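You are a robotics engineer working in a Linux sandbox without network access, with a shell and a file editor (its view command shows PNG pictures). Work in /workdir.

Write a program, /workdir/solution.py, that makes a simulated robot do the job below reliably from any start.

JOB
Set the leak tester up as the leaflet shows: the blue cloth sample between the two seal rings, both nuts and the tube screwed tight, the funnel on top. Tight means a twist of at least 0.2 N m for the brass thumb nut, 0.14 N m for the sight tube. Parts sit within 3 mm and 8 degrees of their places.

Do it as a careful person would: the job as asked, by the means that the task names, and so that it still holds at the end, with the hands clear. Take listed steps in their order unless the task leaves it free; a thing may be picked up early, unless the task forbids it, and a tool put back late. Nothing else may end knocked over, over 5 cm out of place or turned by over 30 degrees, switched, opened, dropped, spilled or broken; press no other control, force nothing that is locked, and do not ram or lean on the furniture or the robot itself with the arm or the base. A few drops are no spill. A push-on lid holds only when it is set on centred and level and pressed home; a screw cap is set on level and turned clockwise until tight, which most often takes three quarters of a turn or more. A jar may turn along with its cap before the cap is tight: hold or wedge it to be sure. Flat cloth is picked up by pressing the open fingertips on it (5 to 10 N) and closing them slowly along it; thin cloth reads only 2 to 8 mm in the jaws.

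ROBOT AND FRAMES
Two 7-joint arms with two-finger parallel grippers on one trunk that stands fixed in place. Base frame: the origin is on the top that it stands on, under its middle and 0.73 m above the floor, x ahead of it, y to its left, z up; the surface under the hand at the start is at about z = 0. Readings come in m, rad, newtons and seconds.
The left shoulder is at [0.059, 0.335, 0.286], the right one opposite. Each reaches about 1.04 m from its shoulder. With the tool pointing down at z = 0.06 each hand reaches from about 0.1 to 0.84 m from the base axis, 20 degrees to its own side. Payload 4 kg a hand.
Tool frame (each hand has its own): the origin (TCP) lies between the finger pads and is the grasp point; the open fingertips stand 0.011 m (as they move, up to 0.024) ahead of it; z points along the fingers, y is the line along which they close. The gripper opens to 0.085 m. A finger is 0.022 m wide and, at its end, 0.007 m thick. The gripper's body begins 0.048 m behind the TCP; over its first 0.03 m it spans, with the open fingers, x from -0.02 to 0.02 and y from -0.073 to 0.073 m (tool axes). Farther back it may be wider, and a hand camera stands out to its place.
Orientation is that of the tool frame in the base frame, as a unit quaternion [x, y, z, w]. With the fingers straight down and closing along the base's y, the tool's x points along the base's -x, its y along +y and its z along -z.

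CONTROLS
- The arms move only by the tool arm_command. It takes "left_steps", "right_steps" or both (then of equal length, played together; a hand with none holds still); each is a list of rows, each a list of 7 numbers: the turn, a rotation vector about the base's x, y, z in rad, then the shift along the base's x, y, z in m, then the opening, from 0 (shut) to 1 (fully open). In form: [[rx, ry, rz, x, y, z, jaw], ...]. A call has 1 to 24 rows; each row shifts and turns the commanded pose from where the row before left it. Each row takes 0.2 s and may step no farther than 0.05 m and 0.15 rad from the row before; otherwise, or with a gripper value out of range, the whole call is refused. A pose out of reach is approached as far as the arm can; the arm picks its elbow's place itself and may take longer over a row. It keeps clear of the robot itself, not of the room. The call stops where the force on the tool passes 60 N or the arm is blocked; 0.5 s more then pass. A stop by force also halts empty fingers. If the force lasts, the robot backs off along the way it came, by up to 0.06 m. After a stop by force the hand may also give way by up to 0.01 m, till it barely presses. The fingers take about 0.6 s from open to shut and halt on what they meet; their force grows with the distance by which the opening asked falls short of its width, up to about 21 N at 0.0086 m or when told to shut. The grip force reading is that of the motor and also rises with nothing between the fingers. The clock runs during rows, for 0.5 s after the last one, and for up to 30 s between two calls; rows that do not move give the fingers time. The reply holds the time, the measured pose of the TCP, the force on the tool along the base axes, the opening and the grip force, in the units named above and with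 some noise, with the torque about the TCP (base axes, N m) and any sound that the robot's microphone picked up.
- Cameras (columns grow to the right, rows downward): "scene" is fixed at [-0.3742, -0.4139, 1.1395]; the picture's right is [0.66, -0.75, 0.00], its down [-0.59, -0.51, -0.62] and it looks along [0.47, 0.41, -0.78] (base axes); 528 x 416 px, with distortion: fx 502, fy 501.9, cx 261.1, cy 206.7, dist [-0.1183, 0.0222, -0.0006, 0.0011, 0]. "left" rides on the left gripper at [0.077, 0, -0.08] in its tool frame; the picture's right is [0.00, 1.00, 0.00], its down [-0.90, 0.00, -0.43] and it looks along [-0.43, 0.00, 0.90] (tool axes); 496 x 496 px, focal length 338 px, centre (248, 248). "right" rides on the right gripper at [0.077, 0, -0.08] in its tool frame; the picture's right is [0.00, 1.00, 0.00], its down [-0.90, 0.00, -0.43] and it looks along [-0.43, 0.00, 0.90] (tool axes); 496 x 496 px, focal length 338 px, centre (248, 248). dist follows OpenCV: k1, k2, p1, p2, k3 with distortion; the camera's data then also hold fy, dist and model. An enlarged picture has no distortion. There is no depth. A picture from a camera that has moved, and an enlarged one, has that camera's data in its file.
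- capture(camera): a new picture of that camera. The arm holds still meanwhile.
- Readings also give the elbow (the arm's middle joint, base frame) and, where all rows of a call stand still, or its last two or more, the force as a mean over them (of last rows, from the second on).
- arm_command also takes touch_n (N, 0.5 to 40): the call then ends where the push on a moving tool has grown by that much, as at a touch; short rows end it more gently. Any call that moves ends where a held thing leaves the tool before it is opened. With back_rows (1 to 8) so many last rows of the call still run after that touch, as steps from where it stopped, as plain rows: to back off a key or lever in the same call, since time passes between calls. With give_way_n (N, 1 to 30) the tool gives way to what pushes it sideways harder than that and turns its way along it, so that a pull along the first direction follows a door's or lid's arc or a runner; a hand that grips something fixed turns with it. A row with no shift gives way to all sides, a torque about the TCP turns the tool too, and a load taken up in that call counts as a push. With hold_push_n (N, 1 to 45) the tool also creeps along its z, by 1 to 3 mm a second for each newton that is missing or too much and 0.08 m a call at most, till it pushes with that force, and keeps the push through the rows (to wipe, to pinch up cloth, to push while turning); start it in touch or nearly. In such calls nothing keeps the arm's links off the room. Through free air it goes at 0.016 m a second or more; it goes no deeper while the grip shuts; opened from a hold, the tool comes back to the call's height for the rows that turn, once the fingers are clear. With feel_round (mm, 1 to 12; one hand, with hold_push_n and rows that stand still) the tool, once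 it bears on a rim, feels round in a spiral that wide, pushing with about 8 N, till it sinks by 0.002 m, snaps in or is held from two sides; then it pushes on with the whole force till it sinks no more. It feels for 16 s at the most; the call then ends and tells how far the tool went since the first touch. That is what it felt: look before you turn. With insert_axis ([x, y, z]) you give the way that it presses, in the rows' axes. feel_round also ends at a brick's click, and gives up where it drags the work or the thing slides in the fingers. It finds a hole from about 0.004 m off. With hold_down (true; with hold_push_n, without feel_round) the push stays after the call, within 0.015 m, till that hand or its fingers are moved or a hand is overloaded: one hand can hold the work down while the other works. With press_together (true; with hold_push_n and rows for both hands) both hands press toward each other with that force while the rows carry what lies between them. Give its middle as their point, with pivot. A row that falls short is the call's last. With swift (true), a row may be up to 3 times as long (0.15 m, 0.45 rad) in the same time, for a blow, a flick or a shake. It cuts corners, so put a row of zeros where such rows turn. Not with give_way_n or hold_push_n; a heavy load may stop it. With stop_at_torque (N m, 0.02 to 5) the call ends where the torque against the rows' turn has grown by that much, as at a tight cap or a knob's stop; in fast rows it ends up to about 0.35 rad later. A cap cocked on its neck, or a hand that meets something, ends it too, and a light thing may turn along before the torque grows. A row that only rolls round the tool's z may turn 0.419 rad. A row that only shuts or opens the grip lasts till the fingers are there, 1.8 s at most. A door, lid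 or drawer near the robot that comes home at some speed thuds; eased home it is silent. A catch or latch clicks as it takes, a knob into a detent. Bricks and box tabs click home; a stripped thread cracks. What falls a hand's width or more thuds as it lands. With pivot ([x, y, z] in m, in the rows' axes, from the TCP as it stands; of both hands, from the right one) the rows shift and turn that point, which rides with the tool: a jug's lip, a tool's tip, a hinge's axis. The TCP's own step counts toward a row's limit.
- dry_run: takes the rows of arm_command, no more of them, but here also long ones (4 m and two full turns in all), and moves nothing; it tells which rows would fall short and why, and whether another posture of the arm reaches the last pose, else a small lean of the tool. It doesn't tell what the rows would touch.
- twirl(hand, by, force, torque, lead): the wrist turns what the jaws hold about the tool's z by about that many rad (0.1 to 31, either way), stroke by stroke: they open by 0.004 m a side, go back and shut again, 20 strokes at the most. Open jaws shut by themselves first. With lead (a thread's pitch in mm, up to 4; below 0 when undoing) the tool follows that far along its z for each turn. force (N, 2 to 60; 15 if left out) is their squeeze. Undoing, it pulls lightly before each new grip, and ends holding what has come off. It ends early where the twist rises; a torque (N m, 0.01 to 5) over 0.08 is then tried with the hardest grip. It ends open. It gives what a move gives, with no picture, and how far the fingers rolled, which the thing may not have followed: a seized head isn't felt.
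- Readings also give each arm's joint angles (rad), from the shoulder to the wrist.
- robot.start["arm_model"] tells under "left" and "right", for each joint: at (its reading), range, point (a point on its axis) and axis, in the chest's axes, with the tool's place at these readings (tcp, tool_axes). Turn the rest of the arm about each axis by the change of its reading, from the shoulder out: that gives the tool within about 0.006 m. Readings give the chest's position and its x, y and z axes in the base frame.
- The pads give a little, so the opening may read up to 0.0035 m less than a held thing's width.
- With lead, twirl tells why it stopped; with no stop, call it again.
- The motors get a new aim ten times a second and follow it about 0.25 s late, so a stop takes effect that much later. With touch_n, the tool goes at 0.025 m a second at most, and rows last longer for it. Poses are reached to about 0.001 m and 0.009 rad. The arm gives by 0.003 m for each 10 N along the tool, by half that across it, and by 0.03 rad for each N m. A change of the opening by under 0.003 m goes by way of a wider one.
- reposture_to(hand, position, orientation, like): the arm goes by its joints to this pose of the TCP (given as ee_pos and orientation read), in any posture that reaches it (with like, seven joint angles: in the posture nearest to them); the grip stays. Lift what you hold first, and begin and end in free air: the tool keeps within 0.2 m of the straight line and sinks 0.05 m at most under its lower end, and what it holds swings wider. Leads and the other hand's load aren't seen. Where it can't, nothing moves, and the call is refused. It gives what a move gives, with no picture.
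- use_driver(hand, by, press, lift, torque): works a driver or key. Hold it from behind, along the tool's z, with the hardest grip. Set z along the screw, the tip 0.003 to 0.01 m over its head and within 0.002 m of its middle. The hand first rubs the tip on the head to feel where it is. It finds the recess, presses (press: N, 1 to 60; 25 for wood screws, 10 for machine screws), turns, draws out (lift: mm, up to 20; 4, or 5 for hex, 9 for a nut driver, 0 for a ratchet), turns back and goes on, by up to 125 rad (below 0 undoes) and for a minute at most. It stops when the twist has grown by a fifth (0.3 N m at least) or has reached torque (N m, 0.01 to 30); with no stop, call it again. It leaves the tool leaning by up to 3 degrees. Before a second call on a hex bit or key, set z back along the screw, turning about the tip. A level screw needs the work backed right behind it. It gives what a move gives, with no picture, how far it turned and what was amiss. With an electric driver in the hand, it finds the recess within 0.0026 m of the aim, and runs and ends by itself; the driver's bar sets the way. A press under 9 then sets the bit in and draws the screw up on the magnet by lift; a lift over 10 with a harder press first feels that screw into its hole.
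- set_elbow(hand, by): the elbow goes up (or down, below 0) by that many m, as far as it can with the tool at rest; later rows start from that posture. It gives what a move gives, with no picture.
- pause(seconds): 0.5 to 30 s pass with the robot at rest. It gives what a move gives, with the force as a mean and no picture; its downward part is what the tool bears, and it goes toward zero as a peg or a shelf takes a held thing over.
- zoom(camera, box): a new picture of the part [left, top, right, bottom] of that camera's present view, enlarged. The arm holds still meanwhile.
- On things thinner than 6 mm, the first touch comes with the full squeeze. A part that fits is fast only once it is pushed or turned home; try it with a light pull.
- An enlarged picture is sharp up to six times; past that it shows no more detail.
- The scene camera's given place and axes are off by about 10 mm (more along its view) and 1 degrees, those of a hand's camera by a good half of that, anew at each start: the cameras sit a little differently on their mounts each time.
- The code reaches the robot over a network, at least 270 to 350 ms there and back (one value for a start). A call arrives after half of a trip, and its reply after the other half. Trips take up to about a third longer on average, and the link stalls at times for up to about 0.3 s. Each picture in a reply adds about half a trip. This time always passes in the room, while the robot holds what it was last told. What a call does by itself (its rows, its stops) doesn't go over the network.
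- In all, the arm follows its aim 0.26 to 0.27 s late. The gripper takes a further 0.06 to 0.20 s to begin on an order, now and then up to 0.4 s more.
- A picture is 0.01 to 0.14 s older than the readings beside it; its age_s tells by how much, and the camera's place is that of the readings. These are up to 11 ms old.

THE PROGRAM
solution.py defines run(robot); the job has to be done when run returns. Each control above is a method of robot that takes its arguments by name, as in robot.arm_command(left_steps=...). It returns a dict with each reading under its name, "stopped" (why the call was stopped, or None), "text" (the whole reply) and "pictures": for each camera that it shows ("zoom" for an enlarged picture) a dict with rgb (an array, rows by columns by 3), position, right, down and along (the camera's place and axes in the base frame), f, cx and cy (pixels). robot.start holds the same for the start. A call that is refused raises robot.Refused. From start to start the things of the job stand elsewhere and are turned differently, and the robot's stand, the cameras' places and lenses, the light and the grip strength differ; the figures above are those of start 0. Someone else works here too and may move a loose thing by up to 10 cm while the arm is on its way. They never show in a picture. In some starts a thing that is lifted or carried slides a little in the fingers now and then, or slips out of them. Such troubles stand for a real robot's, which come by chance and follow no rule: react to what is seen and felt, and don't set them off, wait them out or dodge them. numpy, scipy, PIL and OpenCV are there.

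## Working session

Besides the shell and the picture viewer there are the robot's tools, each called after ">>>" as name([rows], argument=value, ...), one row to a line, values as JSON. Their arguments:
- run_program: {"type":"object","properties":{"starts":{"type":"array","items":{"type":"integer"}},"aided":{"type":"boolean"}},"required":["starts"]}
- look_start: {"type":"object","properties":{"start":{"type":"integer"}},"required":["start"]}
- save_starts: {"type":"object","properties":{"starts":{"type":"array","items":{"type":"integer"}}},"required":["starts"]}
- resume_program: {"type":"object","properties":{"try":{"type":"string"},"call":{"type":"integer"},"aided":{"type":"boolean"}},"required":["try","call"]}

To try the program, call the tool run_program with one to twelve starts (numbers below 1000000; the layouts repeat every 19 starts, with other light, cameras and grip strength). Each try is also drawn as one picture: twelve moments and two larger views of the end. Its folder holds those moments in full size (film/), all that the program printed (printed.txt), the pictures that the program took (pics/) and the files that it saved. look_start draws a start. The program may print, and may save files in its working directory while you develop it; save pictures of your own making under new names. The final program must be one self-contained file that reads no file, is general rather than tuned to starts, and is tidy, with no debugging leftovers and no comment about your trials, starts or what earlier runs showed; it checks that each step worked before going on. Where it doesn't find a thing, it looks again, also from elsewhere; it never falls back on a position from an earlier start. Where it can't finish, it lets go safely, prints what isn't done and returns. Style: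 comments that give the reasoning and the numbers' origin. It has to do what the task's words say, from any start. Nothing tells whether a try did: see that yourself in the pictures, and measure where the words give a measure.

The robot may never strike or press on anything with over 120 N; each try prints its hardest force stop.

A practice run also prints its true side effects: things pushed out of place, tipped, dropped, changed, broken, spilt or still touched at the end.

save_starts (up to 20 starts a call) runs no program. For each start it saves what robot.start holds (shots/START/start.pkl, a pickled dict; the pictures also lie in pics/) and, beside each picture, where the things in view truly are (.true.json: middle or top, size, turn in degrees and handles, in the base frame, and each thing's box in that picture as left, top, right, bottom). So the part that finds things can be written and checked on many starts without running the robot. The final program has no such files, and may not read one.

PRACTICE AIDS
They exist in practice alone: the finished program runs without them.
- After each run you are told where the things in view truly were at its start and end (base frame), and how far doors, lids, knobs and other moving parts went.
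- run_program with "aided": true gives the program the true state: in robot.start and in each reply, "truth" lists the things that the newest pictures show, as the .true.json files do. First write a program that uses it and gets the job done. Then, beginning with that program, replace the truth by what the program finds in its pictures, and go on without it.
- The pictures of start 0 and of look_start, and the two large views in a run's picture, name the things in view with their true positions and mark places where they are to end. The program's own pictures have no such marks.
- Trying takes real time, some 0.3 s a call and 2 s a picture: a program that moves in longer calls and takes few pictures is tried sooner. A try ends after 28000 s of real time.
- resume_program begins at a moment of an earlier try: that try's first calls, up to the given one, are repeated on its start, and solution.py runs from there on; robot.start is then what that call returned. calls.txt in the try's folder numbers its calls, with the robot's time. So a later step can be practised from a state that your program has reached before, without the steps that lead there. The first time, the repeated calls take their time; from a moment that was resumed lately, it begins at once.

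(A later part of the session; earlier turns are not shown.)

```bash
cd /workdir && sed -n 420,690p src/g_job.py
```

```text
        thing.pose = at_rest(self.bench, thing, thing.pose)
        self.rise()

    def drag(self, planner):
        """Draws a part that is hemmed in toward free room."""
        way = planner.drag()
        if way:
            arm, tool, shift = way
            self.use(arm)
            arm.jaw = 0.01
            self.go(self.above(tool, 0.03))
            arm.straight(tool.moved(Z * -self.part.shape.size), touch_n=4)
            if arm.stopped:
                arm.straight(arm.pose.moved(shift), step=0.004, hold_push_n=6)
                self.part.pose = self.part.pose.moved(shift)
            self.rise()

    def fit(self, planner, step):
        """Puts the part in the hand onto the tester."""
        arm, thing, end = self.arm, self.part, planner.seatings[self.arm][1]
        spin = self.seat(step).inverse() * end
        high, low = max(step.entry, 98) + 20, step.start or step.seat       # high: clear of the studs too

        def tool_for(z):
            return standing(self.seat(step) * spin, z * MM) * self.in_hand.inverse()

        # A plate or the funnel hides its seat from right above.
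        views = []
        if width(step.name) > 0.05 and self.travel_near(self.beside(tool_for(high)), 0.015):
            views.append(arm.look(self.seat(step).p, 0.11))
            there = self.check_tester(views)
        self.go(tool_for(high))
        view = arm.look(self.seat(step).p + Z * 0.02 if not views else self.carried()(thing.shape.middle), 0.09)
        if not self.check_hold(view) or length((self.in_hand.p - grip_on(step.name).inverse().p)[:2]) > 0.012:
            raise Trouble(f'the {step.name} sits badly in the fingers')
        if not (there if views else self.check_tester([view])):
            self.find_tester()
            self.go(tool_for(high))
        arm.settle(tool_for(high), 1.5 * MM, 5 * MM)
        arm.straight(tool_for(step.entry + 5), step=0.012)
        arm.settle(tool_for(step.entry + 5), 0.35 * MM, 1.5 * MM)       # the holes leave 0.4 to 1 mm of play
        short = self.press_down(low * MM)
        if short > 2 * MM and step.twist:       # a thread's first turn catches on the rim; a twist lets it drop in
            arm.play([[0, 0, -0.15, 0, 0, 0, 0]] * 5 + arm.still(2), hold_push_n=4, insert_axis=[0, 0, -1])
            short = self.press_down(low * MM)
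        if short > 2 * MM:
            arm.play(arm.still(2), hold_push_n=8, feel_round=3)
            short = self.press_down(low * MM)
        if abs(short) > 2.5 * MM:       # half of the thinnest part
            arm.failures.append(arm.pose)
            raise Trouble(f'the {step.name} stops {short / MM:.0f} mm above its place')
        if step.twist:
            self.screw_on(step)
        else:
            self.let_go(NARROW)
            thing.pose, thing.fitted = self.seat(step) * spin, True
            self.rise(max(RISE, (high - step.seat) * MM))
            self.check_seat(step)

    def check_seat(self, step):
        """Looks whether the part sits as the job demands, now that the hand is off it."""
        thing = self.part
        free = freedoms([X * 2 * MM, Y * 2 * MM], [X * 0.003, Y * 0.003, Z * 0.02])
        pose, fit = refine([self.look_at_part(thing.pose)], [(thing.shape, Pose())], thing.pose, free,
                           self.bench.bodies(thing), COARSE + FINE)
        dev('seated', ((pose.p - thing.pose.p) * 1e3)[:2].round(1), round(fit, 2))  # DEV
        if fit < 0.45 or not near(pose, thing.pose):
            raise Trouble(f'the {step.name} does not sit as it should')
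        thing.pose = pose
        self.fitted[step] = thing

    # -- threads

    def screw_on(self, step):
        """The part in the fingers stands where its thread takes; from now on it is part of the tester."""
        self.part.pose, self.part.fitted = self.first_rest(step), True
        self.fitted[step], self.in_hand = self.part, None
        self.twirl(step)

    def twirl(self, step):
        """Screws the part between the fingers down and lifts the hand off it.

        The socket plate rocks on the rings, so a nut stops as it meets the plate till the other nut is on.
        """
        arm, thing = self.arm, self.part
        alone = step.name == 'thumb nut' and sum(nut.fitted for nut in self.bench.all(step.name)) < 2
        lowest = step.seat - (0.2 if alone else 5)      # the rings give, and the fingers lose a little each stroke
        height, total = thing.pose.p[2] / MM, 0.0
        while (angle := (height - lowest) / step.pitch * 2 * math.pi) > 0.5 and step not in self.tight:
            # Stroke by stroke the fingers creep up the part, so they are set back after every two turns.
            crept = (arm.pose * grip_on(step.name).inverse()).p[2] - thing.pose.p[2]
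            if total and crept > MM:
                arm.straight(arm.pose.moved(Z * -crept), touch_n=5)
            reply = self.robot.twirl(hand=arm.side, by=min(angle, 13), force=60, torque=step.twist, lead=step.pitch)
            arm.read(reply)
            arm.jaw = min(1.0, arm.gap / FULL_GAP + 0.01)
            total += reply['fingers rolled']
            height -= max(reply['fingers rolled'], 0.3) / (2 * math.pi) * step.pitch
            thing.pose = standing(thing.pose, max(height, step.seat) * MM)      # it may not have followed the fingers
            dev('twirl %.1f/%.1f' % ((arm.pose * grip_on(step.name).inverse()).p[2] * 1e3, height), (arm.stopped or '')[:70], round(reply['fingers rolled'], 1), reply['strokes'])  # DEV
            slips_at = re.search(r'at about ([\d.]+) N m', arm.stopped or '')
            if 'rose to the torque' in (arm.stopped or '') or slips_at and float(slips_at[1]) > step.twist - 0.03:
                self.tight.add(step)
            elif arm.stopped:
                raise Trouble(f'turning the {step.name}: {arm.stopped}')
        if step in self.tight and height > step.seat + 2.5:
            self.undo(step)
            raise Trouble(f'the {step.name} binds before it is down')
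        if total > 1.5:     # more than the pads' give: it has turned, which changes the load on the other nut
            self.tight -= {other for other in STEPS if other.name == step.name and other != step}
        if not (alone or step in self.tight):
            raise Trouble(f'the {step.name} turns without getting tight')
        arm.open_to(width(step.name) + WIDE)
        self.rise()
        self.check_seat(step)

    def undo(self, step):
        """Takes a part that has gone on crooked off its thread again."""
        arm, thing = self.arm, self.part
        self.tight.discard(step)
        for _ in range(3):      # a call makes under three turns, and the thread has six
            arm.read(self.robot.twirl(hand=arm.side, by=-17, torque=2 * step.twist, lead=-step.pitch))
            arm.open_to(0)
            if not self.sticks(8):
                thing.fitted, self.in_hand = False, grip_on(step.name).inverse()
                del self.fitted[step]
                return
            arm.open_to(width(step.name) + NARROW)

    def tighten(self, step, afresh):
        """Takes hold of a part on its thread anew and screws it on."""
        if step not in self.fitted:     # it has had to come off again
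            return self.attempt(step, afresh)
        self.part = self.fitted[step]
        if afresh:
            self.find_tester()
        planner = Planner(self.bench, self.arms, self.part, self.part.pose)
        if not planner.takers:
            raise Trouble(f'no hand gets at the {step.name}')
        self.use(min(planner.takers, key=lambda arm: planner.takers[arm] + 0.3 * arm.parked))
        dev('\n%d' % self.robot.clock, 'tighten', self.arm.side)  # DEV
        TAG[0] = 'tighten'  # DEV
        self.part.pose = planner.seatings[self.arm][1]
        self.reach(grip_on(step.name), WIDE)
        self.twirl(step)

    # -- a step

    def attempt(self, step, afresh):
        """One handling of the step's part: takes it unless it is in the hand, then fits it or stands it down."""
        regrip = afresh and self.in_hand
        if not self.in_hand:
            if all(t.fitted for t in self.bench.all(step.name)) or self.part not in [None, *self.bench.things]:
                self.seek(step)
                if step in self.fitted:
                    return
            plans = [(*Planner(self.bench, self.arms, t, self.seat(step)).best(), t)
                     for t in self.bench.all(step.name) if not t.fitted]
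            _, self.plan, self.part = min(plans, key=lambda plan: plan[0])
            if not self.plan:
                self.drag(Planner(self.bench, self.arms, self.part, self.seat(step)))
                raise Trouble(f'no hand can take the {step.name} where it lies')
            self.part.pose = self.plan.pose
            dev('\n%d' % self.robot.clock, step.name, self.plan.arm.side, 'relay' if self.plan.rest else '', 'cost %.1f lean %.1f' % (_, turn_of(self.plan.grip.R @ DOWN)[1]), 'narrow' * (self.plan.play < WIDE))  # DEV
            self.use(self.plan.arm)
            TAG[0] = 'pick ' + step.name  # DEV
            if not self.pick():
                if not (step.twist and near(self.part.pose, self.first_rest(step))):
                    self.in_hand = None
                    raise Trouble(f'the {step.name} is stuck')
                self.press_down(step.start * MM)    # it has fallen onto its thread, and that has caught it
                return self.screw_on(step)
        TAG[0] = 'place ' + step.name  # DEV
        self.part.pose = self.carried()
        planner = Planner(self.bench, self.arms, self.part, self.seat(step))
        if self.plan.rest or regrip or self.arm not in planner.takers:
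            self.stand_down(planner, self.plan.rest or resting(step.name, 0))
        else:
            self.fit(planner, step)

    def recover(self):
        """Gets the hand clear. A part that is neither in it nor on its thread may be anywhere now."""
        arm = self.arm
        if self.in_hand and arm.gap < EMPTY:
            self.part.pose, self.in_hand = self.carried(), None
        if not self.in_hand:
            arm.open_to(arm.gap + NARROW)
            if self.part in self.bench.things and self.part not in self.fitted.values():
                self.bench.things.remove(self.part)
        try:
            wound_up = arm.wound_up(1.5) and not self.in_hand      # it is unwound high up
            self.rise(max(0.03, (0.3 if wound_up else 0.17) - arm.pose.p[2]))
        except Trouble:
            self.recover()

    def persist(self, step, action, finished):
        """Repeats the action till the step is finished. After every second failure it is told to start afresh."""
        failures, afresh = 0, False
        for _ in range(20):     # a part that falls badly takes three handlings, and each may fail
            try:
                if finished():
                    return
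                action(step, afresh)
                afresh = False
            except Trouble as trouble:
                print(f'{step.name}: {trouble}')
                NOTES.append(f'{self.robot.clock:.0f} {trouble}'.replace('the ', ''))  # DEV
                failures += 1
                afresh = failures % 2 == 0
                self.recover()
        if not finished():
            raise Lost(f'the {step.name} has failed {failures} times')

    def run_down(self, step):
        """Whether the step's part is screwed down as far as its seat."""
        return step in self.tight or step in self.fitted and self.fitted[step].pose.p[2] < (step.seat + 0.5) * MM

    def assemble(self):
        self.survey()
        for step in STEPS:
            self.part = None
            self.persist(step, self.attempt, lambda: step in self.fitted)
            if step.twist:
                self.persist(step, self.tighten, lambda: self.run_down(step))
            # The nuts share the plate's load, so they are tightened by turns; three rounds leave nothing to gain.
            screwed = [other for other in STEPS if other.twist and other.name == step.name]
            if step in screwed[-1:]:
                for other in screwed * 3:
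                    self.persist(other, self.tighten, lambda: other in self.tight)
                self.tight.update(screwed)
        TAG[0] = 'end'  # DEV
        if not self.check_tester(self.close_views(self.bench.one('base').pose.p)):
            raise Lost('the finished tester does not look as it should')

    def clear_away(self):
        """Puts down what the hand still holds and takes both hands away from the tester."""
        if self.in_hand:
            try:
                planner = Planner(self.bench, self.arms, self.part, self.part.pose)
                self.stand_down(planner, self.plan.rest or resting(self.part.name, 0))
            except Trouble:
                self.arm.straight(self.arm.pose.moved(Z * -self.arm.pose.p[2]), touch_n=3)
                self.let_go(WIDE)
                self.rise()
        for arm in self.arms:
            self.park(arm)

    def run(self):
        for stage in (self.assemble, self.clear_away):
            try:
                stage()
            except (Lost, Trouble, self.robot.Refused) as error:
                print(f'Stopped: {error}')
        left = [f'fit the {step.name}' for step in STEPS if step not in self.fitted]
        left += [f'tighten the {step.name}' for step in STEPS if step.twist and step not in self.tight]
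        print('Not done: ' + ', '.join(left) if left else 'The leak tester is set up.')


class Lost(Exception):
    """The job can't go on."""


def near(pose, place):
    """Within what the job allows: 3 mm and 8 degrees."""
    return length(pose.p - place.p) < 3 * MM and pose.axis @ place.axis > math.cos(math.radians(8))
```

```bash
cd /workdir && cat src/d_find.py
```

```text
# ---------------------------------------------------------------- finding things

MAY_OVERLAP = 0.12      # the share by which things that touch seem to overlap when measured 1 or 2 mm off


class Thing:
    def __init__(self, name, pose):
        self.name, self.shape, self.pose = name, SHAPES[name], pose
        self.fitted = False     # whether it is on the tester by now

    @property
    def middle(self):
        return self.pose(self.shape.middle)

    def overlap(self, others):
        """The largest share by which it and one of the others fill the same space."""
        return max(a.shape.holds(a.pose.local(b.pose(b.shape.filling))).mean()
                   for other in others for a, b in ((self, other), (other, self)))


class Bench:
    """What is known to stand on the table."""

    def __init__(self, columns):
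        self.things = [Thing('column', level(*p[:2])) for p in columns]
        self.ground = None
        self.felt = []      # the walls that a hand has touched

    def all(self, name):
        return [t for t in self.things if t.name == name]

    def one(self, name):
        return next(iter(self.all(name)), None)

    def others(self, *without):
        return [t for t in self.things if t not in without]

    def bodies(self, *without):
        return [(t.shape, t.pose) for t in self.others(*without)]

    def tester(self):
        return [t for t in self.things if t.fitted or t.name == 'base']

    def walls(self):
        """Each as a point and the direction into it. One stands behind the leaflet."""
        fronts = [Pose(leaflet.pose.p, leaflet.pose.R @ SHEET.T) for leaflet in self.all('leaflet')]
        return [(front(Y * (LEAFLET_DEPTH - 0.01)), front.R[:, 1]) for front in fronts] + self.felt

    def stake_out(self):
        """Where the things stand at first, and between them, there is surely table and no wall."""
        points = np.vstack([pose(shape.skin) for shape, pose in self.bodies()])
        self.ground = cv2.convexHull(points[:, :2].astype(np.float32))

    def inside(self, point):
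        """How far the point lies within that ground; below 0 outside."""
        return 0.0 if self.ground is None else cv2.pointPolygonTest(self.ground, point[:2], True)

    def floors(self, thing, anywhere=False):
        """The heights at which a thing can rest where it is, or anywhere."""
        if thing.fitted:
            return [thing.pose.p[2]]
        heights = {0.0}
        for other in self.things if thing.name in GRIPS else ():
            beyond = abs(other.pose.local(thing.middle)[:2]) - other.shape.high[:2]
            if other is not thing and (anywhere or beyond.max() < 0.01):
                heights |= {round(other.pose.p[2] + z * MM, 3) for z in TOPS.get(other.name, ())}
        return sorted(heights)


class Chart:
    """The edges in some pictures, laid on level planes and averaged: on each plane only what lies at its
    height coincides. What the bodies hide is left out."""
    CELL = 3 * MM
    CORNER = np.array([-0.12, -0.6, 0.0])
    CELLS = 320, 480    # along x and y: all that the hands can reach
    BORDER = 80         # cells; more than half the largest thing

    def __init__(self, views, bodies):
        self.views, self.masks = views, [view.uncovered(bodies) for view in views]
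        self.layers = {}

    def layer(self, index):
        """How well each cell at that height matches an edge (percent), for eight directions of the edge."""
        fine = self.CELL / 2
        total = np.zeros((2 * self.CELLS[1], 2 * self.CELLS[0], 3), np.float32)
        for view, mask in zip(self.views, self.masks):
            corners = view.ground(view.size * np.array([(0, 0), (0, 1), (1, 0), (1, 1)]), index * self.CELL)
            corners = np.clip((corners - self.CORNER)[:, :2] / fine, 0, total.shape[1::-1]).astype(int)
            (i, j), (w, h) = corners.min(0), np.ptp(corners, axis=0)
            if min(w, h) < 2:
                continue
            camera, (cx, cy) = view.camera(), view.centre
            plane = np.c_[X * fine, Y * fine, self.CORNER + np.array([i - 0.5, j - 0.5, 2 * index]) * fine - camera.p]
            warp = np.array([[view.f, 0, cx], [0, view.f, cy], [0, 0, 1]]) @ camera.R.T @ plane
            image, seen = (cv2.warpPerspective(source, warp, (w, h), flags=cv2.INTER_LINEAR | cv2.WARP_INVERSE_MAP,
                                               borderMode=cv2.BORDER_REPLICATE) for source in (view.image, mask))
            a, b = cv2.split(edge_field(image, view.grain))
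            total[j:j + h, i:i + w] += cv2.merge([a * seen, b * seen, seen])
        a, b, count = cv2.split(total)
        a, b = (100 * part / (count + 0.3) for part in (a, b))
        matches = (-a * math.cos(k * math.pi / 4) - b * math.sin(k * math.pi / 4) for k in range(8))
        cells = (cv2.dilate(match, np.ones((2, 2)))[1::2, 1::2] for match in matches)   # each takes the best of four
        return [np.pad(match.astype(np.int16), self.BORDER) for match in cells]

    def peaks(self, name, rest, count):
        """The likeliest poses of a thing that rests so, each with its match."""
        shape, (w, h) = SHAPES[name], self.CELLS
        P, T = shape.edges(rest.local(Z * 0.4), max(min(shape.size / 20, 8 * MM), 2.5 * MM))
        P, T = rest(P), T @ rest.R.T
        P, T = (a[(abs(T[:, 2]) < 0.9) & (P[:, 2] < (0.08 if name == 'leaflet' else 0.16))] for a in (P, T))
        yaws = np.arange(0, 2 * math.pi, 0.014 / min(shape.size, 0.35))
        if abs(rest.axis[2]) > 0.99:
            yaws = yaws[yaws < math.pi * (1 if name in SAME_BOTH_WAYS else 2)] if len(shape.boxes) else [0.0]
        best, best_yaw = np.zeros((2, h, w), np.int16)
        for n, yaw in enumerate(yaws):
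            score = np.zeros_like(best)
            cells = np.round(P @ turn(Z * yaw).T / self.CELL + (self.BORDER, self.BORDER, 0)).astype(int)
            directions = np.round((np.arctan2(T[:, 1], T[:, 0]) + yaw) * 8 / math.pi).astype(int) % 8
            for (i, j, k), direction in zip(cells.tolist(), directions.tolist()):
                if k not in self.layers:
                    self.layers[k] = self.layer(k)
                score += self.layers[k][direction][j:j + h, i:i + w]
            best_yaw[score > best] = n
            best = np.maximum(best, score)
        found = []
        for _ in range(count):
            _, score, _, (i, j) = cv2.minMaxLoc(best)
            place = level(*self.CORNER + np.array([i, j, 0]) * self.CELL, yaws[best_yaw[j, i]])
            found.append((score / max(len(P), 20) / 100, Thing(name, place * rest)))
            cv2.circle(best, (i, j), int(min(shape.size / 3, 0.05) / self.CELL), 0, -1)
        return found


def resting(name, tilt, floor=0.0):
    """The thing tipped by that angle, with its middle over the origin and its lowest point on the floor."""
    if name == 'leaflet':
        return Pose(R=SHEET)
    shape, R = SHAPES[name], turn(Y * tilt)
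    sunk = (shape.skin @ R[2]).min() if tilt else 0.0
    return Pose(Z * (floor - sunk) - R @ shape.middle * (1, 1, 0), R)


def standing(pose, z):
    """The same pose, set upright at that height."""
    return Pose((*pose.p[:2], z), swing(pose.axis, Z) @ pose.R)


def is_round(thing):
    """Whether it looks the same when turned on the table."""
    return not len(thing.shape.boxes) and abs(thing.pose.axis[2]) > 0.9


def at_rest(bench, thing, pose):
    """The nearest pose in which the thing rests on something level."""
    tilt = min(np.radians(LOOKS[thing.name].tilts), key=lambda tilt: abs(math.cos(tilt) - pose.axis[2]))
    R = swing(pose.axis, heading(bearing(pose.axis)) * math.sin(tilt) + Z * math.cos(tilt)) @ pose.R
    x, y, _ = pose(thing.shape.middle) - R @ thing.shape.middle
    poses = [Pose((x, y, resting(thing.name, tilt, floor).p[2]), R) for floor in bench.floors(thing)]
    return min(poses, key=lambda p: abs(p.p[2] - pose.p[2]) + 0.4 * Thing(thing.name, p).overlap(bench.others(thing)))


def locate(bench, thing, views, span):
    """Measures a thing that is within span of its known pose. Returns the pose and how well it matches."""
    body, others = [(thing.shape, Pose())], bench.bodies(thing)

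    def fitted(start, free, *rounds):
        for reaches in rounds:
            start, _ = refine(views, body, start, free, others, reaches)
        if not len(thing.shape.boxes):      # nothing shows how a round thing is spun
            start = Pose(start.p, swing(thing.pose.axis, start.axis) @ thing.pose.R)
        return start, search(views, body, [start], 0, 1, others)[0]

    turns = [0.0] if is_round(thing) else np.arange(-3, 4) * span / 3 / thing.shape.size
    about = Pose(thing.middle)
    guesses = [about * level(0, 0, 0, a) * about.inverse() * thing.pose for a in turns]
    _, pose = search(views, body, guesses, span, span / 12, others)
    if thing.name not in GRIPS:
        return fitted(pose, SLIDE_AND_TURN, (5, 3, 2, 1.5))
    free = fitted(pose, freedoms([X * 0.01, Y * 0.01, Z * 0.004], [X * 0.1, Y * 0.1, Z * 0.1]), COARSE, FINE)
    flat = fitted(at_rest(bench, thing, free[0]), SLIDE_AND_TURN, COARSE, FINE)
    # It may lean on something, but must show that clearly.
    return max(flat, (free[0], free[1] - 0.05), key=lambda way: way[1])


def showing(bench, thing, views):
    """The four pictures that show most of a thing, each with the points of it that it shows."""
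    P, others = thing.pose(thing.shape.filling), bench.bodies(thing)
    shown = [(view, P[view.shows(P, others)]) for view in views]
    return sorted(((view, Q) for view, Q in shown if len(Q) > len(P) / 2),
                  key=lambda entry: entry[0].pixel(thing.middle) / len(entry[1]))[:4]


def coloured(thing, shown):
    """Whether the pictures that show the thing have its colour there."""
    tints = [np.median(sample(view.tints, view.project(P)[None])[0], 0) for view, P in shown]
    return sum((abs(tint - LOOKS[thing.name].tint) < TINT_RANGE).all() for tint in tints) >= max(len(shown) / 2, 1)


def likeness(bench, thing, views):
    """How well the pictures bear out a thing near its pose (1: as usual). Sets the pose to the one measured."""
    shown, match = showing(bench, thing, views), 0.0
    if thing.name not in GRIPS:     # large things are plain in one picture, and are sought before the cameras agree
        for pose, score, view, P in [(*locate(bench, thing, [view], 0.02), view, thing.pose.local(P)) for view, P in shown]:
            if score > match and coloured(thing, [(view, pose(P))]):
                thing.pose, match = pose, score
    elif coloured(thing, shown):
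        thing.pose, match = locate(bench, thing, [view for view, _ in shown], 6 * MM)
        match *= 1 if len(shown) > 1 else 0.85
    return match / LOOKS[thing.name].match


def ranked(found):
    return sorted(found, key=lambda entry: -entry[0])


def choose(bench, found, least, count):
    """The best of the (match, thing) that are in the way neither of each other nor of what is known."""
    chosen = []
    for match, thing in ranked(found):
        if len(chosen) < count and match > least and thing.overlap(bench.things + chosen) < MAY_OVERLAP:
            chosen.append(thing)
    return chosen


def find(bench, chart, name, count):
    """Adds to the bench up to so many more things of that name, as far as the chart's pictures show them."""
    found, floors = [], bench.floors(Thing(name, Pose()), anywhere=True)
    for tilt, floor in itertools.product(np.radians(LOOKS[name].tilts[:2]), floors):
        for match, thing in chart.peaks(name, resting(name, tilt, floor), 5):
            if match > 0.35 and floor in bench.floors(thing) and thing.overlap(bench.things) < MAY_OVERLAP:
                found.append((likeness(bench, thing, chart.views) * (0.9 if tilt else 1), thing))
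                thing.dev = found[-1][0], match  # DEV
        if len(choose(bench, found, 0.9, count)) == count:      # beyond doubt: the rarer ways to rest needn't be tried
            break
    bench.dev = found  # DEV
    bench.things += choose(bench, found, 0.73, count)       # a look-alike shares only a part of the outline


def suspects(bench, chart, name, seat):
    """Where a part that has fallen may be: on its seat, on top of others or leaning on them. The likeliest first."""
    seated = Thing(name, seat)
    found = [(likeness(bench, seated, chart.views), seated)]
    for tilt in (0.0, LOOKS[name].halfway):
        rests = [resting(name, tilt, floor) for floor in np.arange(0, 0.1, 0.011)]      # up to the tester's top
        peaks = [peak for rest in rests for peak in chart.peaks(name, rest, 5)]
        fitting = (thing for match, thing in ranked(peaks) if match > 0.3 and thing.overlap(bench.things) < 0.3
                   and coloured(thing, showing(bench, thing, chart.views)))
        found += [(likeness(bench, thing, chart.views), thing) for thing in apart(fitting, 6)]
    return apart((thing for match, thing in ranked(found) if match > 0.25), 5)


def apart(things, count):
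    """The first few of them that are in different places."""
    chosen = []
    for thing in things:
        if all(length((thing.middle - other.middle)[:2]) > 0.015 for other in chosen):
            chosen.append(thing)
        if len(chosen) == count:
            break
    return chosen


def attitudes(thing):
    """Orientations so close together that a fit can begin at the nearest: for a plate those near its present one."""
    if 'plate' in thing.name:
        return [thing.pose.R @ turn((roll * 0.25, pitch * 0.15, 0)) for roll in range(-2, 3) for pitch in range(-2, 3)]
    step = min(0.35, 0.03 / thing.shape.size)
    return [turn(Z * yaw) @ turn(Y * tilt) for tilt in np.linspace(0, math.pi, 1 + round(math.pi / step))
            for yaw in np.arange(0, 2 * math.pi, step / max(math.sin(tilt), 0.01))]


def identify(bench, suspect, views, enlarged):
    """Tries every way in which a thing may lie near a suspect's place; returns (likeness, thing)."""
    name, shape, middle = suspect.name, suspect.shape, suspect.middle
    body = [(shape, Pose())]
    others = [(s, pose) for s, pose in bench.bodies() if length(pose(s.middle) - middle) < s.size / 2 + 0.15]
    guesses = [Pose(middle + Z * rise - R @ shape.middle, R) for R in attitudes(suspect) for rise in (-0.008, 0, 0.008)]
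    poses = [pose for _, pose in ranked(search(views, body, [guess], 0.012, 1.5 * MM, others) for guess in guesses)[:6]]
    over = Pose(Z * sum(GRIPS[name][1:3]) * MM, turn(X * math.pi))
    poses += [pose * over for pose in poses]
    found = []
    for pose in poses:
        thing = Thing(name, pose)
        if name not in EITHER_SIDE_UP or pose.axis[2] >= 0:
            thing.pose, match = locate(bench, thing, enlarged, 4 * MM)
            # Upside down a plate shows the same edges less some: what counts is how many are explained.
            edges = sum(len(outline(view, body, thing.pose, others)[0]) for view in enlarged)
            if thing.overlap(bench.things) < 0.2 and coloured(thing, showing(bench, thing, views)):
                found.append(((match - 0.2) * edges, match / LOOKS[name].match, thing))
    bench.dev = ranked(found)  # DEV
    return ranked(found)[0][1:] if found else (0.0, suspect)


def calibrate(bench, views):
    """Finds how one hand's camera sits on its mount from its pictures of the base; returns how well they fit.

    First the base is sought in each picture alone, since the errors are larger than its edges are apart.
    """
    base = bench.one('base')
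    body, others, centre = [(base.shape, Pose())], bench.bodies(base), base.pose(Z * 0.015)
    guesses = [base.pose * level(0, 0, 0, a) for a in (-0.03, 0, 0.03)]
    slopes, errors = [np.eye(8)], [np.zeros(8)]
    for view in views:
        match, seen = search([view], body, guesses, 0.02, 1.5 * MM, others)
        if match > 0.3:     # unknown: the base's x and y, and the mount; each picture tells to about 2 mm
            pixels = np.array([view.project(centre + x[:2] @ SLIDE[:, :3], view.camera(x[2:] * MOUNT_ERROR))
                               for x in np.eye(9, 8)]) * view.pixel(centre) / (2 * MM)
            slopes.append((pixels[:8] - pixels[8]).T)
            errors.append(view.project(seen(Z * 0.015)) * view.pixel(centre) / (2 * MM) - pixels[8])
    x = np.linalg.lstsq(np.vstack(slopes), np.concatenate(errors), rcond=None)[0]
    views[0].mount += x[2:] * MOUNT_ERROR
    pose = base.pose.moved(x[:2] @ SLIDE[:, :3])
    for reaches in ((5, 3.5, 2.5, 2), FINE, FINE[1:]):
        pose, fit = refine(views, body, pose, SLIDE_AND_TURN, others, reaches, calibrate=True)
    base.pose = pose
    return fit
```

```bash
cd /workdir && cat src/e_arm.py src/f_plan.py
```

```text
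# ---------------------------------------------------------------- the arms

FULL_GAP = 0.085
EMPTY = 0.008       # no part is as thin as this between the pads
MOST_TWIST = 2.55   # the last joint stops at 3.05, and the elbow swings out before it gets there
DOWN = np.diag([1.0, -1.0, -1.0])       # tool axes: fingers down, camera toward +x


class Trouble(Exception):
    """A step did not go as planned."""


def tool_axes(camera_side, lean=0.0):
    """Fingers down with the camera toward that bearing; lean tips the fingers that way too."""
    return turn(Z * camera_side) @ turn(Y * -lean) @ DOWN


class Arm:
    def __init__(self, robot, side):
        self.robot, self.side = robot, side
        start, model = robot.start, robot.start['arm_model'][side]
        joints = Pose(start['chest position'], np.transpose(start['chest axes']))([*model['point'], model['tcp']])
        self.shoulder = joints[1]
        self.upper_arm, self.forearm, self.hand = (length(joints[i + 2] - joints[i]) for i in (1, 3, 5))
        self.swivel_sense = np.sign(model['axis'][0][2])
        self.roll_sense = np.sign(np.dot(model['axis'][6], model['tool_axes'][2]))
        # The wrist's distance from the shoulder, with the elbow 0.1 rad short of its limit or bent by 0.35 rad.
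        self.nearest, self.farthest = (length(self.upper_arm * X + self.forearm * heading(bend))
                                       for bend in (model['range'][3][1] - 0.1, 0.35))
        self.outward = np.sign(self.shoulder[1])
        self.mount = np.zeros(6)
        self.jaw = 1.0
        self.parked = False
        self.failures = []
        self.read(start)

    def read(self, reply):
        def reading(name):
            return reply[f'{self.side}_{name}']

        self.pose = Pose(reading('ee_pos'), Rotation.from_quat(reading('orientation')).as_matrix())
        self.gap, self.joints = reading('finger_gap'), reading('joint angles')
        self.force, self.stopped = np.array(reading('contact_force')), reply['stopped']
        self.text = reply['text']  # DEV

    # -- kinematics, for the posture with the elbow up

    def wrist(self, pose):
        return pose.p - self.hand * pose.axis - self.shoulder

    def twist(self, pose):
        """About the last joint's angle: 0 with the camera facing away from the shoulder."""
        return wrap(bearing(self.wrist(pose)) - bearing(swing(pose.axis, -Z) @ pose.R[:, 0]))

    def strain(self, pose):
        """How awkward a pose is: about 0 to 1, infinite where the joints won't allow it."""
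        wrist = self.wrist(pose)
        span, twist = length(wrist), abs(self.twist(pose))
        if not self.nearest < span < self.farthest or twist > MOST_TWIST:
            return math.inf
        out = wrist / span
        along = (self.upper_arm ** 2 - self.forearm ** 2 + span ** 2) / (2 * span)
        elbow = out * along + unit(Z - out * out[2]) * math.sqrt(self.upper_arm ** 2 - along ** 2)
        forearm, side = unit(wrist - elbow), unit(np.cross(Z, wrist))
        if math.acos(min(1, forearm @ pose.axis)) > 1.9:    # the wrist bends by 2.04 at most
            return math.inf
        flips = np.cross(forearm, pose.axis) @ side < 0.15      # it would pass through straight
        margin = min(span - self.nearest, self.farthest - span)
        return (twist / MOST_TWIST) ** 4 + 0.1 * twist + abs(pose.axis @ side) + max(0, 0.5 - margin / 0.05) + flips

    def misgivings(self, pose):
        """Counts against poses like those at which something went wrong, so that the next try differs."""
        return sum(0.8 for bad in self.failures
                   if length((bad.p - pose.p)[:2]) < 0.02 and length(turn_of(bad.R @ pose.R.T)) < 0.4)

    def posed(self, azimuth, radius, height, twist=0.0, pointing=-Z):
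        """The pose with the wrist at that azimuth and radius from the shoulder and the TCP at that height."""
        p = self.shoulder + heading(azimuth) * radius + self.hand * pointing
        return Pose((p[0], p[1], height), swing(-Z, pointing) @ tool_axes(azimuth - twist))

    def route(self, start, goal, height, pull_in):
        """Poses from start to goal: up to height, round the shoulder as the joints would go, and down.

        The wrist stays within its reach, and the hand never turns through its last joint's stop.
        """
        def coordinates(pose):
            wrist = self.wrist(pose)
            azimuth = wrap(bearing(wrist))
            return np.r_[azimuth, length(wrist[:2]), pose.p[2], self.twist(pose), turn(Z * -azimuth) @ pose.axis]

        def pose_at(c):
            pointing = turn(Z * c[0]) @ unit(c[4:])
            rise = c[2] - self.hand * pointing[2] - self.shoulder[2]
            least, most = (math.sqrt(max(span ** 2 - rise ** 2, 0.01)) for span in (self.nearest, self.farthest))
            return self.posed(c[0], min(max(c[1], least), most), c[2], c[3], pointing)

        a, b = coordinates(start), coordinates(goal)
        if start is self.pose:
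            a[3] += 2 * math.pi * round((self.joints[6] * self.roll_sense - a[3]) / (2 * math.pi))
        high_a, high_b = a.copy(), b.copy()
        high_a[2], high_b[2] = max(a[2], height), max(b[2], height)
        middle = (high_a + high_b) / 2
        middle[1] -= pull_in
        poses = [start]
        for c, d in itertools.pairwise((a, high_a, middle, high_b, b)):
            one, other = pose_at(c), pose_at(d)
            # 0.15 m and 0.6 rad a second: gentle enough for a part that is held by its rim.
            n = math.ceil(max(length(other.p - one.p) / 0.03, abs(d[0] - c[0]) * c[1] / 0.03,
                              (abs(d[0] - c[0] - d[3] + c[3]) + length(d[4:] - c[4:])) / 0.12) - 1e-6)
            poses += [pose_at(c + (d - c) * (i + 1) / n) for i in range(n)]
            if n and d is not middle:
                poses.append(poses[-1])     # the arm lags by a row: let it finish a leg before the next
        return poses + [goal]

    def rows(self, poses, jaw=None):
        jaw = self.jaw if jaw is None else jaw
        return [[*map(float, turn_of(b.R @ a.R.T)), *map(float, b.p - a.p), jaw] for a, b in itertools.pairwise(poses)]

    def can_follow(self, poses):
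        """Asks the robot, which also knows its own body and the other arm."""
        some = [poses[i] for i in np.unique(np.linspace(0, len(poses) - 1, 25).round().astype(int))]
        try:
            text = self.robot.dry_run(**{f'{self.side}_steps': self.rows(some)})['text']
            if 'every row is in reach' not in text: dev('DRY', self.side, text[:200])  # DEV
            return 'every row is in reach' in text
        except self.robot.Refused:
            return False

    # -- moves

    def play(self, rows, **options):
        for i in range(0, len(rows), 24):
            self.read(self.robot.arm_command(**{f'{self.side}_steps': rows[i:i + 24]}, **options))
            if self.stopped: dev('STOP', self.stopped[:100])  # DEV
            if self.jaw == 0 and (self.gap < EMPTY or 'left the tool' in (self.stopped or '')):
                raise Trouble('the fingers are empty')
            if self.stopped:
                break

    def still(self, count):
        return [[0.0] * 6 + [self.jaw]] * count

    def follow(self, poses, rest=2, **options):
        """Goes through the poses in steps just under a row's limits, then rests for so many rows."""
        fine = [poses[0]]
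        for pose in poses[1:]:
            last = fine[-1]
            shift, rotation = pose.p - last.p, turn_of(pose.R @ last.R.T)
            n = max(1, math.ceil(length(shift) / 0.045), math.ceil(length(rotation) / 0.14))
            fine += [last.moved(shift * (i + 1) / n, rotation * (i + 1) / n) for i in range(n)]
        self.play(self.rows(fine) + self.still(rest), **options)

    def straight(self, goal, step=0.02, rest=1, **options):
        shift, rotation = goal.p - self.pose.p, turn_of(goal.R @ self.pose.R.T)
        n = max(1, math.ceil(length(shift) / step))
        self.follow([self.pose.moved(shift * i / n, rotation * i / n) for i in range(n + 1)], rest, **options)

    def settle(self, goal, across, up, tries=8):
        """Each move ends up to a millimetre off, but the readings tell by how much: correct till it is close."""
        force = self.force
        for _ in range(tries):
            shift, rotation = goal.p - self.pose.p, turn_of(goal.R @ self.pose.R.T)
            if length(rotation) < 0.007:    # the arm turns no truer than that
                rotation *= 0
                if length(shift[:2]) < across and abs(shift[2]) < up:
                    return
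            self.follow([self.pose, self.pose.moved(0.8 * shift, 0.8 * rotation)], rest=1)
            if length(self.force - force) > 6:      # it bears on something
                return

    def wound_up(self, by):
        """With the upper arm upright, the first and third joints wind up against each other till one is at
        its stop. After a far lean the wrist may stay bent backward."""
        return abs(self.joints[2]) > by or self.joints[5] < 0

    def unwind(self):
        """Sets the joints back to their usual posture and leaves the tool where it is."""
        like = [bearing(self.wrist(self.pose)) * self.swivel_sense, 0.3, 0.0, self.joints[3], 0.0, abs(self.joints[5]),
                self.twist(self.pose) * self.roll_sense]
        try:
            before = np.round(self.joints, 1)  # DEV
            self.read(self.robot.reposture_to(hand=self.side, position=self.pose.p.tolist(), like=[*map(float, like)],
                                              orientation=Rotation.from_matrix(self.pose.R).as_quat().tolist()))
            dev('unwind', before, np.round(self.joints, 1), self.stopped or '')  # DEV
        except self.robot.Refused:
            dev('unwind refused')  # DEV
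            pass    # it can go on as it is, and is tried again at the next pose

    def open_to(self, gap):
        self.jaw = min(1.0, max(0.0, gap / FULL_GAP))
        self.play(self.still(2))

    # -- pictures

    def look(self, point=None, half_width=None):
        """A picture of the whole view, or enlarged about a point."""
        if point is None:
            picture = self.robot.capture(camera=self.side)['pictures'][self.side]
        else:
            whole = self.robot.start['pictures'][self.side]
            size = whole['rgb'].shape[0]
            c = (self.pose * CAMERA * Pose(self.mount[:3], turn(self.mount[3:]))).local(point)
            half = min(max(whole['f'] * half_width / c[2], size / 12), size / 2)     # sharp up to six times
            u, v = np.clip(c[:2] / c[2] * whole['f'] + (whole['cx'], whole['cy']), half, size - half)
            box = [int(round(edge)) for edge in (u - half, v - half, u + half, v + half)]
            picture = self.robot.zoom(camera=self.side, box=box)['pictures']['zoom']
        return self.view(picture)

    def view(self, picture):
        view = View(picture, self.pose, self.gap, self.mount)
        LOG.append(dict(picture=picture, side=self.side, pose=(self.pose.p, self.pose.R), gap=self.gap, mount=self.mount.copy(), tag=TAG[0]))  # DEV
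        return view


# ---------------------------------------------------------------- planning

WIDE = 16 * MM          # the jaws open this much wider than the part to take it ...
NARROW = 8 * MM         # ... and this much on the tester, or where there is no room for more
RISE = 0.055            # the hand comes down from this height, and leaves so
PAD = 11 * MM           # half a finger's width
NO_WAY = math.inf, None
LEANS = np.arange(-31, 32) * 0.1    # of the fingers against the part's axis: all the way round
# Where else a long part can be gripped, from the usual place.
OFF_CENTRE = {'sight tube': (Z * -0.045, Z * -0.085), 'pinned plate': (X * 0.035, X * -0.035),
              'socket plate': (X * 0.035, X * -0.035)}


class Plan(typing.NamedTuple):
    arm: Arm
    pose: Pose          # the part's, among those in which it looks the same
    grip: Pose          # the tool in the part's frame
    play: float
    rest: Pose = None   # how it is to be left on a free spot, unless it is seated at once


def width(name):
    return GRIPS[name][0] * MM


def tilt_of(tool):
    return math.acos(np.clip(-tool.axis[2], -1, 1))


def way_out(tool):
    """Upward, as far as that keeps a part midway between the fingers."""
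    return unit(Z - tool.R[:, 1] * tool.R[2, 1])


def grip_on(name, lean=0.0, rests=(), play=WIDE):
    """The tool's pose in the part's frame: it closes along the part's y and leans about that line.

    It is drawn back till the fingertips clear the floor when the part rests in each of those poses.
    None if that leaves under 3 mm of the part's axis between the pads.
    """
    size, low, high, tips = np.array(GRIPS[name]) * MM
    R, end = tool_axes(0.0, lean), fingertip(size)
    grip = Pose(Z * (tips + PAD) + R[:, 2] * (PAD - end), R)
    if not rests:
        return grip
    corners = [(x, side * y / 2, fingertip(gap)) for x in (-PAD, PAD) for side in (-1, 1)
               for gap, y in ((size, size), (size + play, size + play + 14 * MM))]
    for pose in rests:
        out, floor = way_out(pose * grip), min((SHAPES[name].skin @ pose.R[2]).min(), 0) + pose.p[2]
        grip = grip.moved(out @ pose.R / out[2] * max(0, floor + 0.4 * MM - (pose * grip)(corners)[:, 2].min()))
    x, _, z = grip.local(np.outer(np.arange(low, high, MM), Z)).T
    return grip if ((abs(x) < PAD - MM) & (z < end) & (z > end - 0.035)).sum() >= 3 else None


def fouls_hand(name, grip):
    """Whether a part gripped like that would meet the hand behind the fingers."""
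    return HAND_BODY.distance(grip.local(SHAPES[name].skin)) < 4 * MM


def too_low(tool):
    """Whether the hand leans so far that its body or camera would come near the table."""
    return tool(HAND_BODY.corners)[:, 2].min() < 0.012


def spins(name, pose):
    """The poses in which the part looks the same; for a round one, beginning with its y level."""
    if 'plate' in name:
        return [pose, pose * level(0, 0, 0, math.pi)]
    return [pose * level(0, 0, 0, bearing(pose.R[2]) + i * math.pi / 12) for i in range(24)]


def cheapest(options, further=lambda way: 0):
    """The best of the options (cost, way) once further(way), which is slow to work out, is added."""
    best = NO_WAY
    for cost, way in sorted(options, key=lambda option: option[0]):
        if cost >= best[0]:
            break
        best = min(best, (cost + further(way), way), key=lambda option: option[0])
    return best


class Space:
    """The free space of the bench, with some things left out."""

    def __init__(self, bench, *without):
        self.points = np.vstack([pose(shape.skin) for shape, pose in bench.bodies(*without)])
        self.walls = bench.walls()

    def clearance(self, tool, gap, load=None, from_above=False):
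        """Between the hand, with a load (shape, pose in the tool's frame), and the things or the wall.

        To a hand that comes from above, only what reaches higher than its fingertips matters.
        """
        hand = hand_shape(round(gap / MM))
        corners = tool(hand.corners)
        clear = min(((point - corners) @ into).min() for point, into in self.walls) if self.walls else 1.0
        points = self.points[self.points[:, 2] > corners[:, 2].min() - 0.3 * MM] if from_above else self.points
        for shape, pose in [(hand, tool)] + ([(load[0].crate, tool * load[1])] if load else []):
            local = pose.local(points)
            near = ((local > shape.low - 0.03) & (local < shape.high + 0.03)).all(1)
            clear = min(clear, shape.distance(local[near]))
        return clear

    def tightness(self, tool, gap):
        """What speaks against bringing the open hand down to this pose. The hand's shape is taken
        generously and it comes down by touch, so a graze is dear but not ruled out."""
        clear = min(self.clearance(tool.moved(way_out(tool) * h), gap, from_above=True) for h in (0, RISE / 2, RISE))
        return math.inf if clear < -1.5 * MM else 3 * max(0, 1 - clear / (12 * MM)) ** 2 + 8 * (clear < 1.5 * MM)


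def effort(arm, tool):
    """What speaks against this pose for the arm."""
    return max(arm.strain(tool), arm.strain(tool.moved(Z * RISE))) + arm.misgivings(tool) + tilt_of(tool) ** 2


class Planner:
    """Chooses how to bring a part to its seat.

    Parts go onto the tester with the fingers straight down. A part that no arm can both take and seat
    like that (it lies on its side, or too near one shoulder or too far from the other) is first stood
    on a free spot of the table. One that is upside down or hemmed in is laid on its side there before
    that (a plate: stood on its end), or if need be as it lies.
    """

    def __init__(self, bench, arms, thing, seat):
        self.bench, self.arms, self.thing, self.name = bench, arms, thing, thing.name
        self.space = Space(bench, thing)
        grip = grip_on(self.name)
        self.seatings = {arm: cheapest([(effort(arm, pose * grip), pose) for pose in spins(self.name, seat)],
                                       lambda pose: self.space.tightness(pose * grip, width(self.name) + NARROW))
                         for arm in arms}
        self.takers = {arm: cost for arm, (cost, pose) in self.seatings.items() if pose}
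        self.upright, self.over = resting(self.name, 0), resting(self.name, math.pi)
        self.halfway = [resting(self.name, LOOKS[self.name].halfway) * level(0, 0, 0, a) for a in (0, math.pi)]

    def takings(self, at, leans, rest=None, play=WIDE, shifts=(0,)):
        """The ways (cost, plan) to grip the part at that pose, as far as the table and the arms' joints go.

        The fingers tilt by 1.2 at most and their closing line by 0.64, else the hand would lie on the table.
        """
        poses = [pose for pose in spins(self.name, at) if abs(pose.R[2, 1]) < 0.6]
        for lean in leans:
            usual = grip_on(self.name, lean)
            tilt = tilt_of(rest * usual) if rest else 0.0
            for pose in poses if tilt < 1.2 else ():
                middle = tilt_of(pose * usual) < 1.2 and grip_on(self.name, lean, (pose, rest or pose), play)
                for grip in [middle.moved(shift) for shift in shifts if middle]:
                    for arm in () if too_low(pose * grip) or too_low((rest or pose) * grip) else self.arms:
                        cost = effort(arm, pose * grip) + 2 * abs(pose.R[2, 1]) + tilt ** 2 + 0.3 * arm.parked
                        yield cost, Plan(arm, pose, grip, play, rest)

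    def tightness(self, plan):
        if fouls_hand(self.name, plan.grip):
            return math.inf
        return self.space.tightness(plan.pose * plan.grip, width(self.name) + plan.play)

    def spots(self):
        """Free places where an arm that can seat the part can take it."""
        grid = np.array([(x, y, 0) for x in np.arange(0.1, 0.6, 0.025) for y in np.arange(-0.3, 0.5, 0.025)])
        rooms = cKDTree(self.space.points[:, :2]).query(grid[:, :2])[0] - self.thing.shape.high[1]
        base, grip, spots = self.bench.one('base').pose.p, grip_on(self.name), []
        takers = self.takers or dict.fromkeys(self.arms, 0.0)
        for p, room in zip(grid, rooms):
            if room > 0.025 and self.bench.inside(p) > 0.03:
                cost = min(effort(arm, level(*p, bearing(p - arm.shoulder)) * grip) + takers[arm] for arm in takers)
                spots.append((cost + 20 * max(0, 0.06 - room) + length(p - base) + length(p - self.thing.pose.p), p))
        return sorted(spots, key=lambda spot: spot[0])[:40]

    @functools.cache
    def places(self, rest):
        return [(cost, level(*p, i * math.pi / 6) * rest) for cost, p in self.spots for i in range(12)]

    @functools.cache
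    def dead_end(self, pose):
        """Whether the part, left like that, could not well be turned on. A ring sinks flat by itself."""
        if pose.axis[2] > 0.9 or not LOOKS[self.name].tilts[1:]:
            return False
        onward = self.halfway if pose.axis[2] < -0.9 else [self.upright]
        ways = (way for rest in onward for way in self.takings(pose, LEANS, rest))
        return not any(cost < 4 and cost + self.tightness(plan) < 4 for cost, plan in ways)

    def spot_for(self, arm, grip, rest):
        """The best free place to leave the part in that pose of rest: (cost, the part's pose)."""
        def tightness(end):
            gap, load = width(self.name) + WIDE, (self.thing.shape, grip.inverse())
            if self.space.clearance(end * grip, gap, load) < 0.015 or self.dead_end(end):
                return math.inf
            return self.space.tightness(end * grip, gap)

        options = [(cost + effort(arm, end * grip), end) for cost, end in self.places(rest)]
        return cheapest(sorted(options, key=lambda option: option[0])[:100], tightness)

    def relay(self, rests, *choices):
        """The best way to one of these poses of rest on a free spot."""
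        def further(plan):
            cost = self.tightness(plan)
            return cost if cost == math.inf else cost + self.spot_for(plan.arm, plan.grip, plan.rest)[0]

        options = [option for rest in rests for option in self.takings(self.thing.pose, LEANS, rest, *choices)]
        reachable = sorted((option for option in options if option[0] < math.inf), key=lambda option: option[0])
        free = (option for option in reachable if self.tightness(option[1]) < math.inf)
        return cheapest(itertools.islice(free, 12), further)

    def drag(self):
        """For a part that can't be gripped: which arm puts its shut fingers on its middle or into its bore,
        in which pose, and the shift that draws it farthest from the other things."""
        skin, others = self.thing.pose(self.thing.shape.skin), cKDTree(self.space.points)

        def room(shift):
            return sum(np.minimum(others.query(skin + shift * k)[0], 0.03).sum() for k in (0.3, 0.6, 1))

        shift = max((heading(i * math.pi / 8) * 0.04 for i in range(16)), key=room)
        top = Pose((*self.thing.middle[:2], skin[:, 2].max() + fingertip(0)), DOWN)
        tools = [top.moved(0, Z * i * math.pi / 12) for i in range(24)]
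        options = [(effort(arm, tool) + effort(arm, tool.moved(shift)), (arm, tool, shift))
                   for arm in self.arms for tool in tools]
        return cheapest(options, lambda way: sum(self.space.tightness(way[1].moved(shift * k), 0) for k in (0, 1)))[1]

    def best(self):
        """(cost, plan). Standing the part up counts 2 more; each handling before that, the 8 that it may cost."""
        options = [(cost + self.seatings[plan.arm][0] + (plan.play < WIDE), plan) for play in (WIDE, NARROW)
                   for cost, plan in self.takings(self.thing.pose, [0.0], None, play)]
        best = cheapest(options, self.tightness)
        up, shifts = self.thing.pose.axis[2], (0, *OFF_CENTRE.get(self.name, ()))
        upright = [self.upright] if up > -0.5 else []
        for more, rests, *choices in ((2, upright), (4, upright, NARROW, shifts),
                                      (10, self.halfway if up < 0.8 else [], NARROW, shifts),
                                      (18, [self.over] if up < -0.5 else [], NARROW, shifts)):
            if self.takers and best[0] > min(self.takers.values()) + more + 1:
                cost, plan = self.relay(rests, *choices)
                best = cheapest([best, (cost + more, plan)])
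        return best
```

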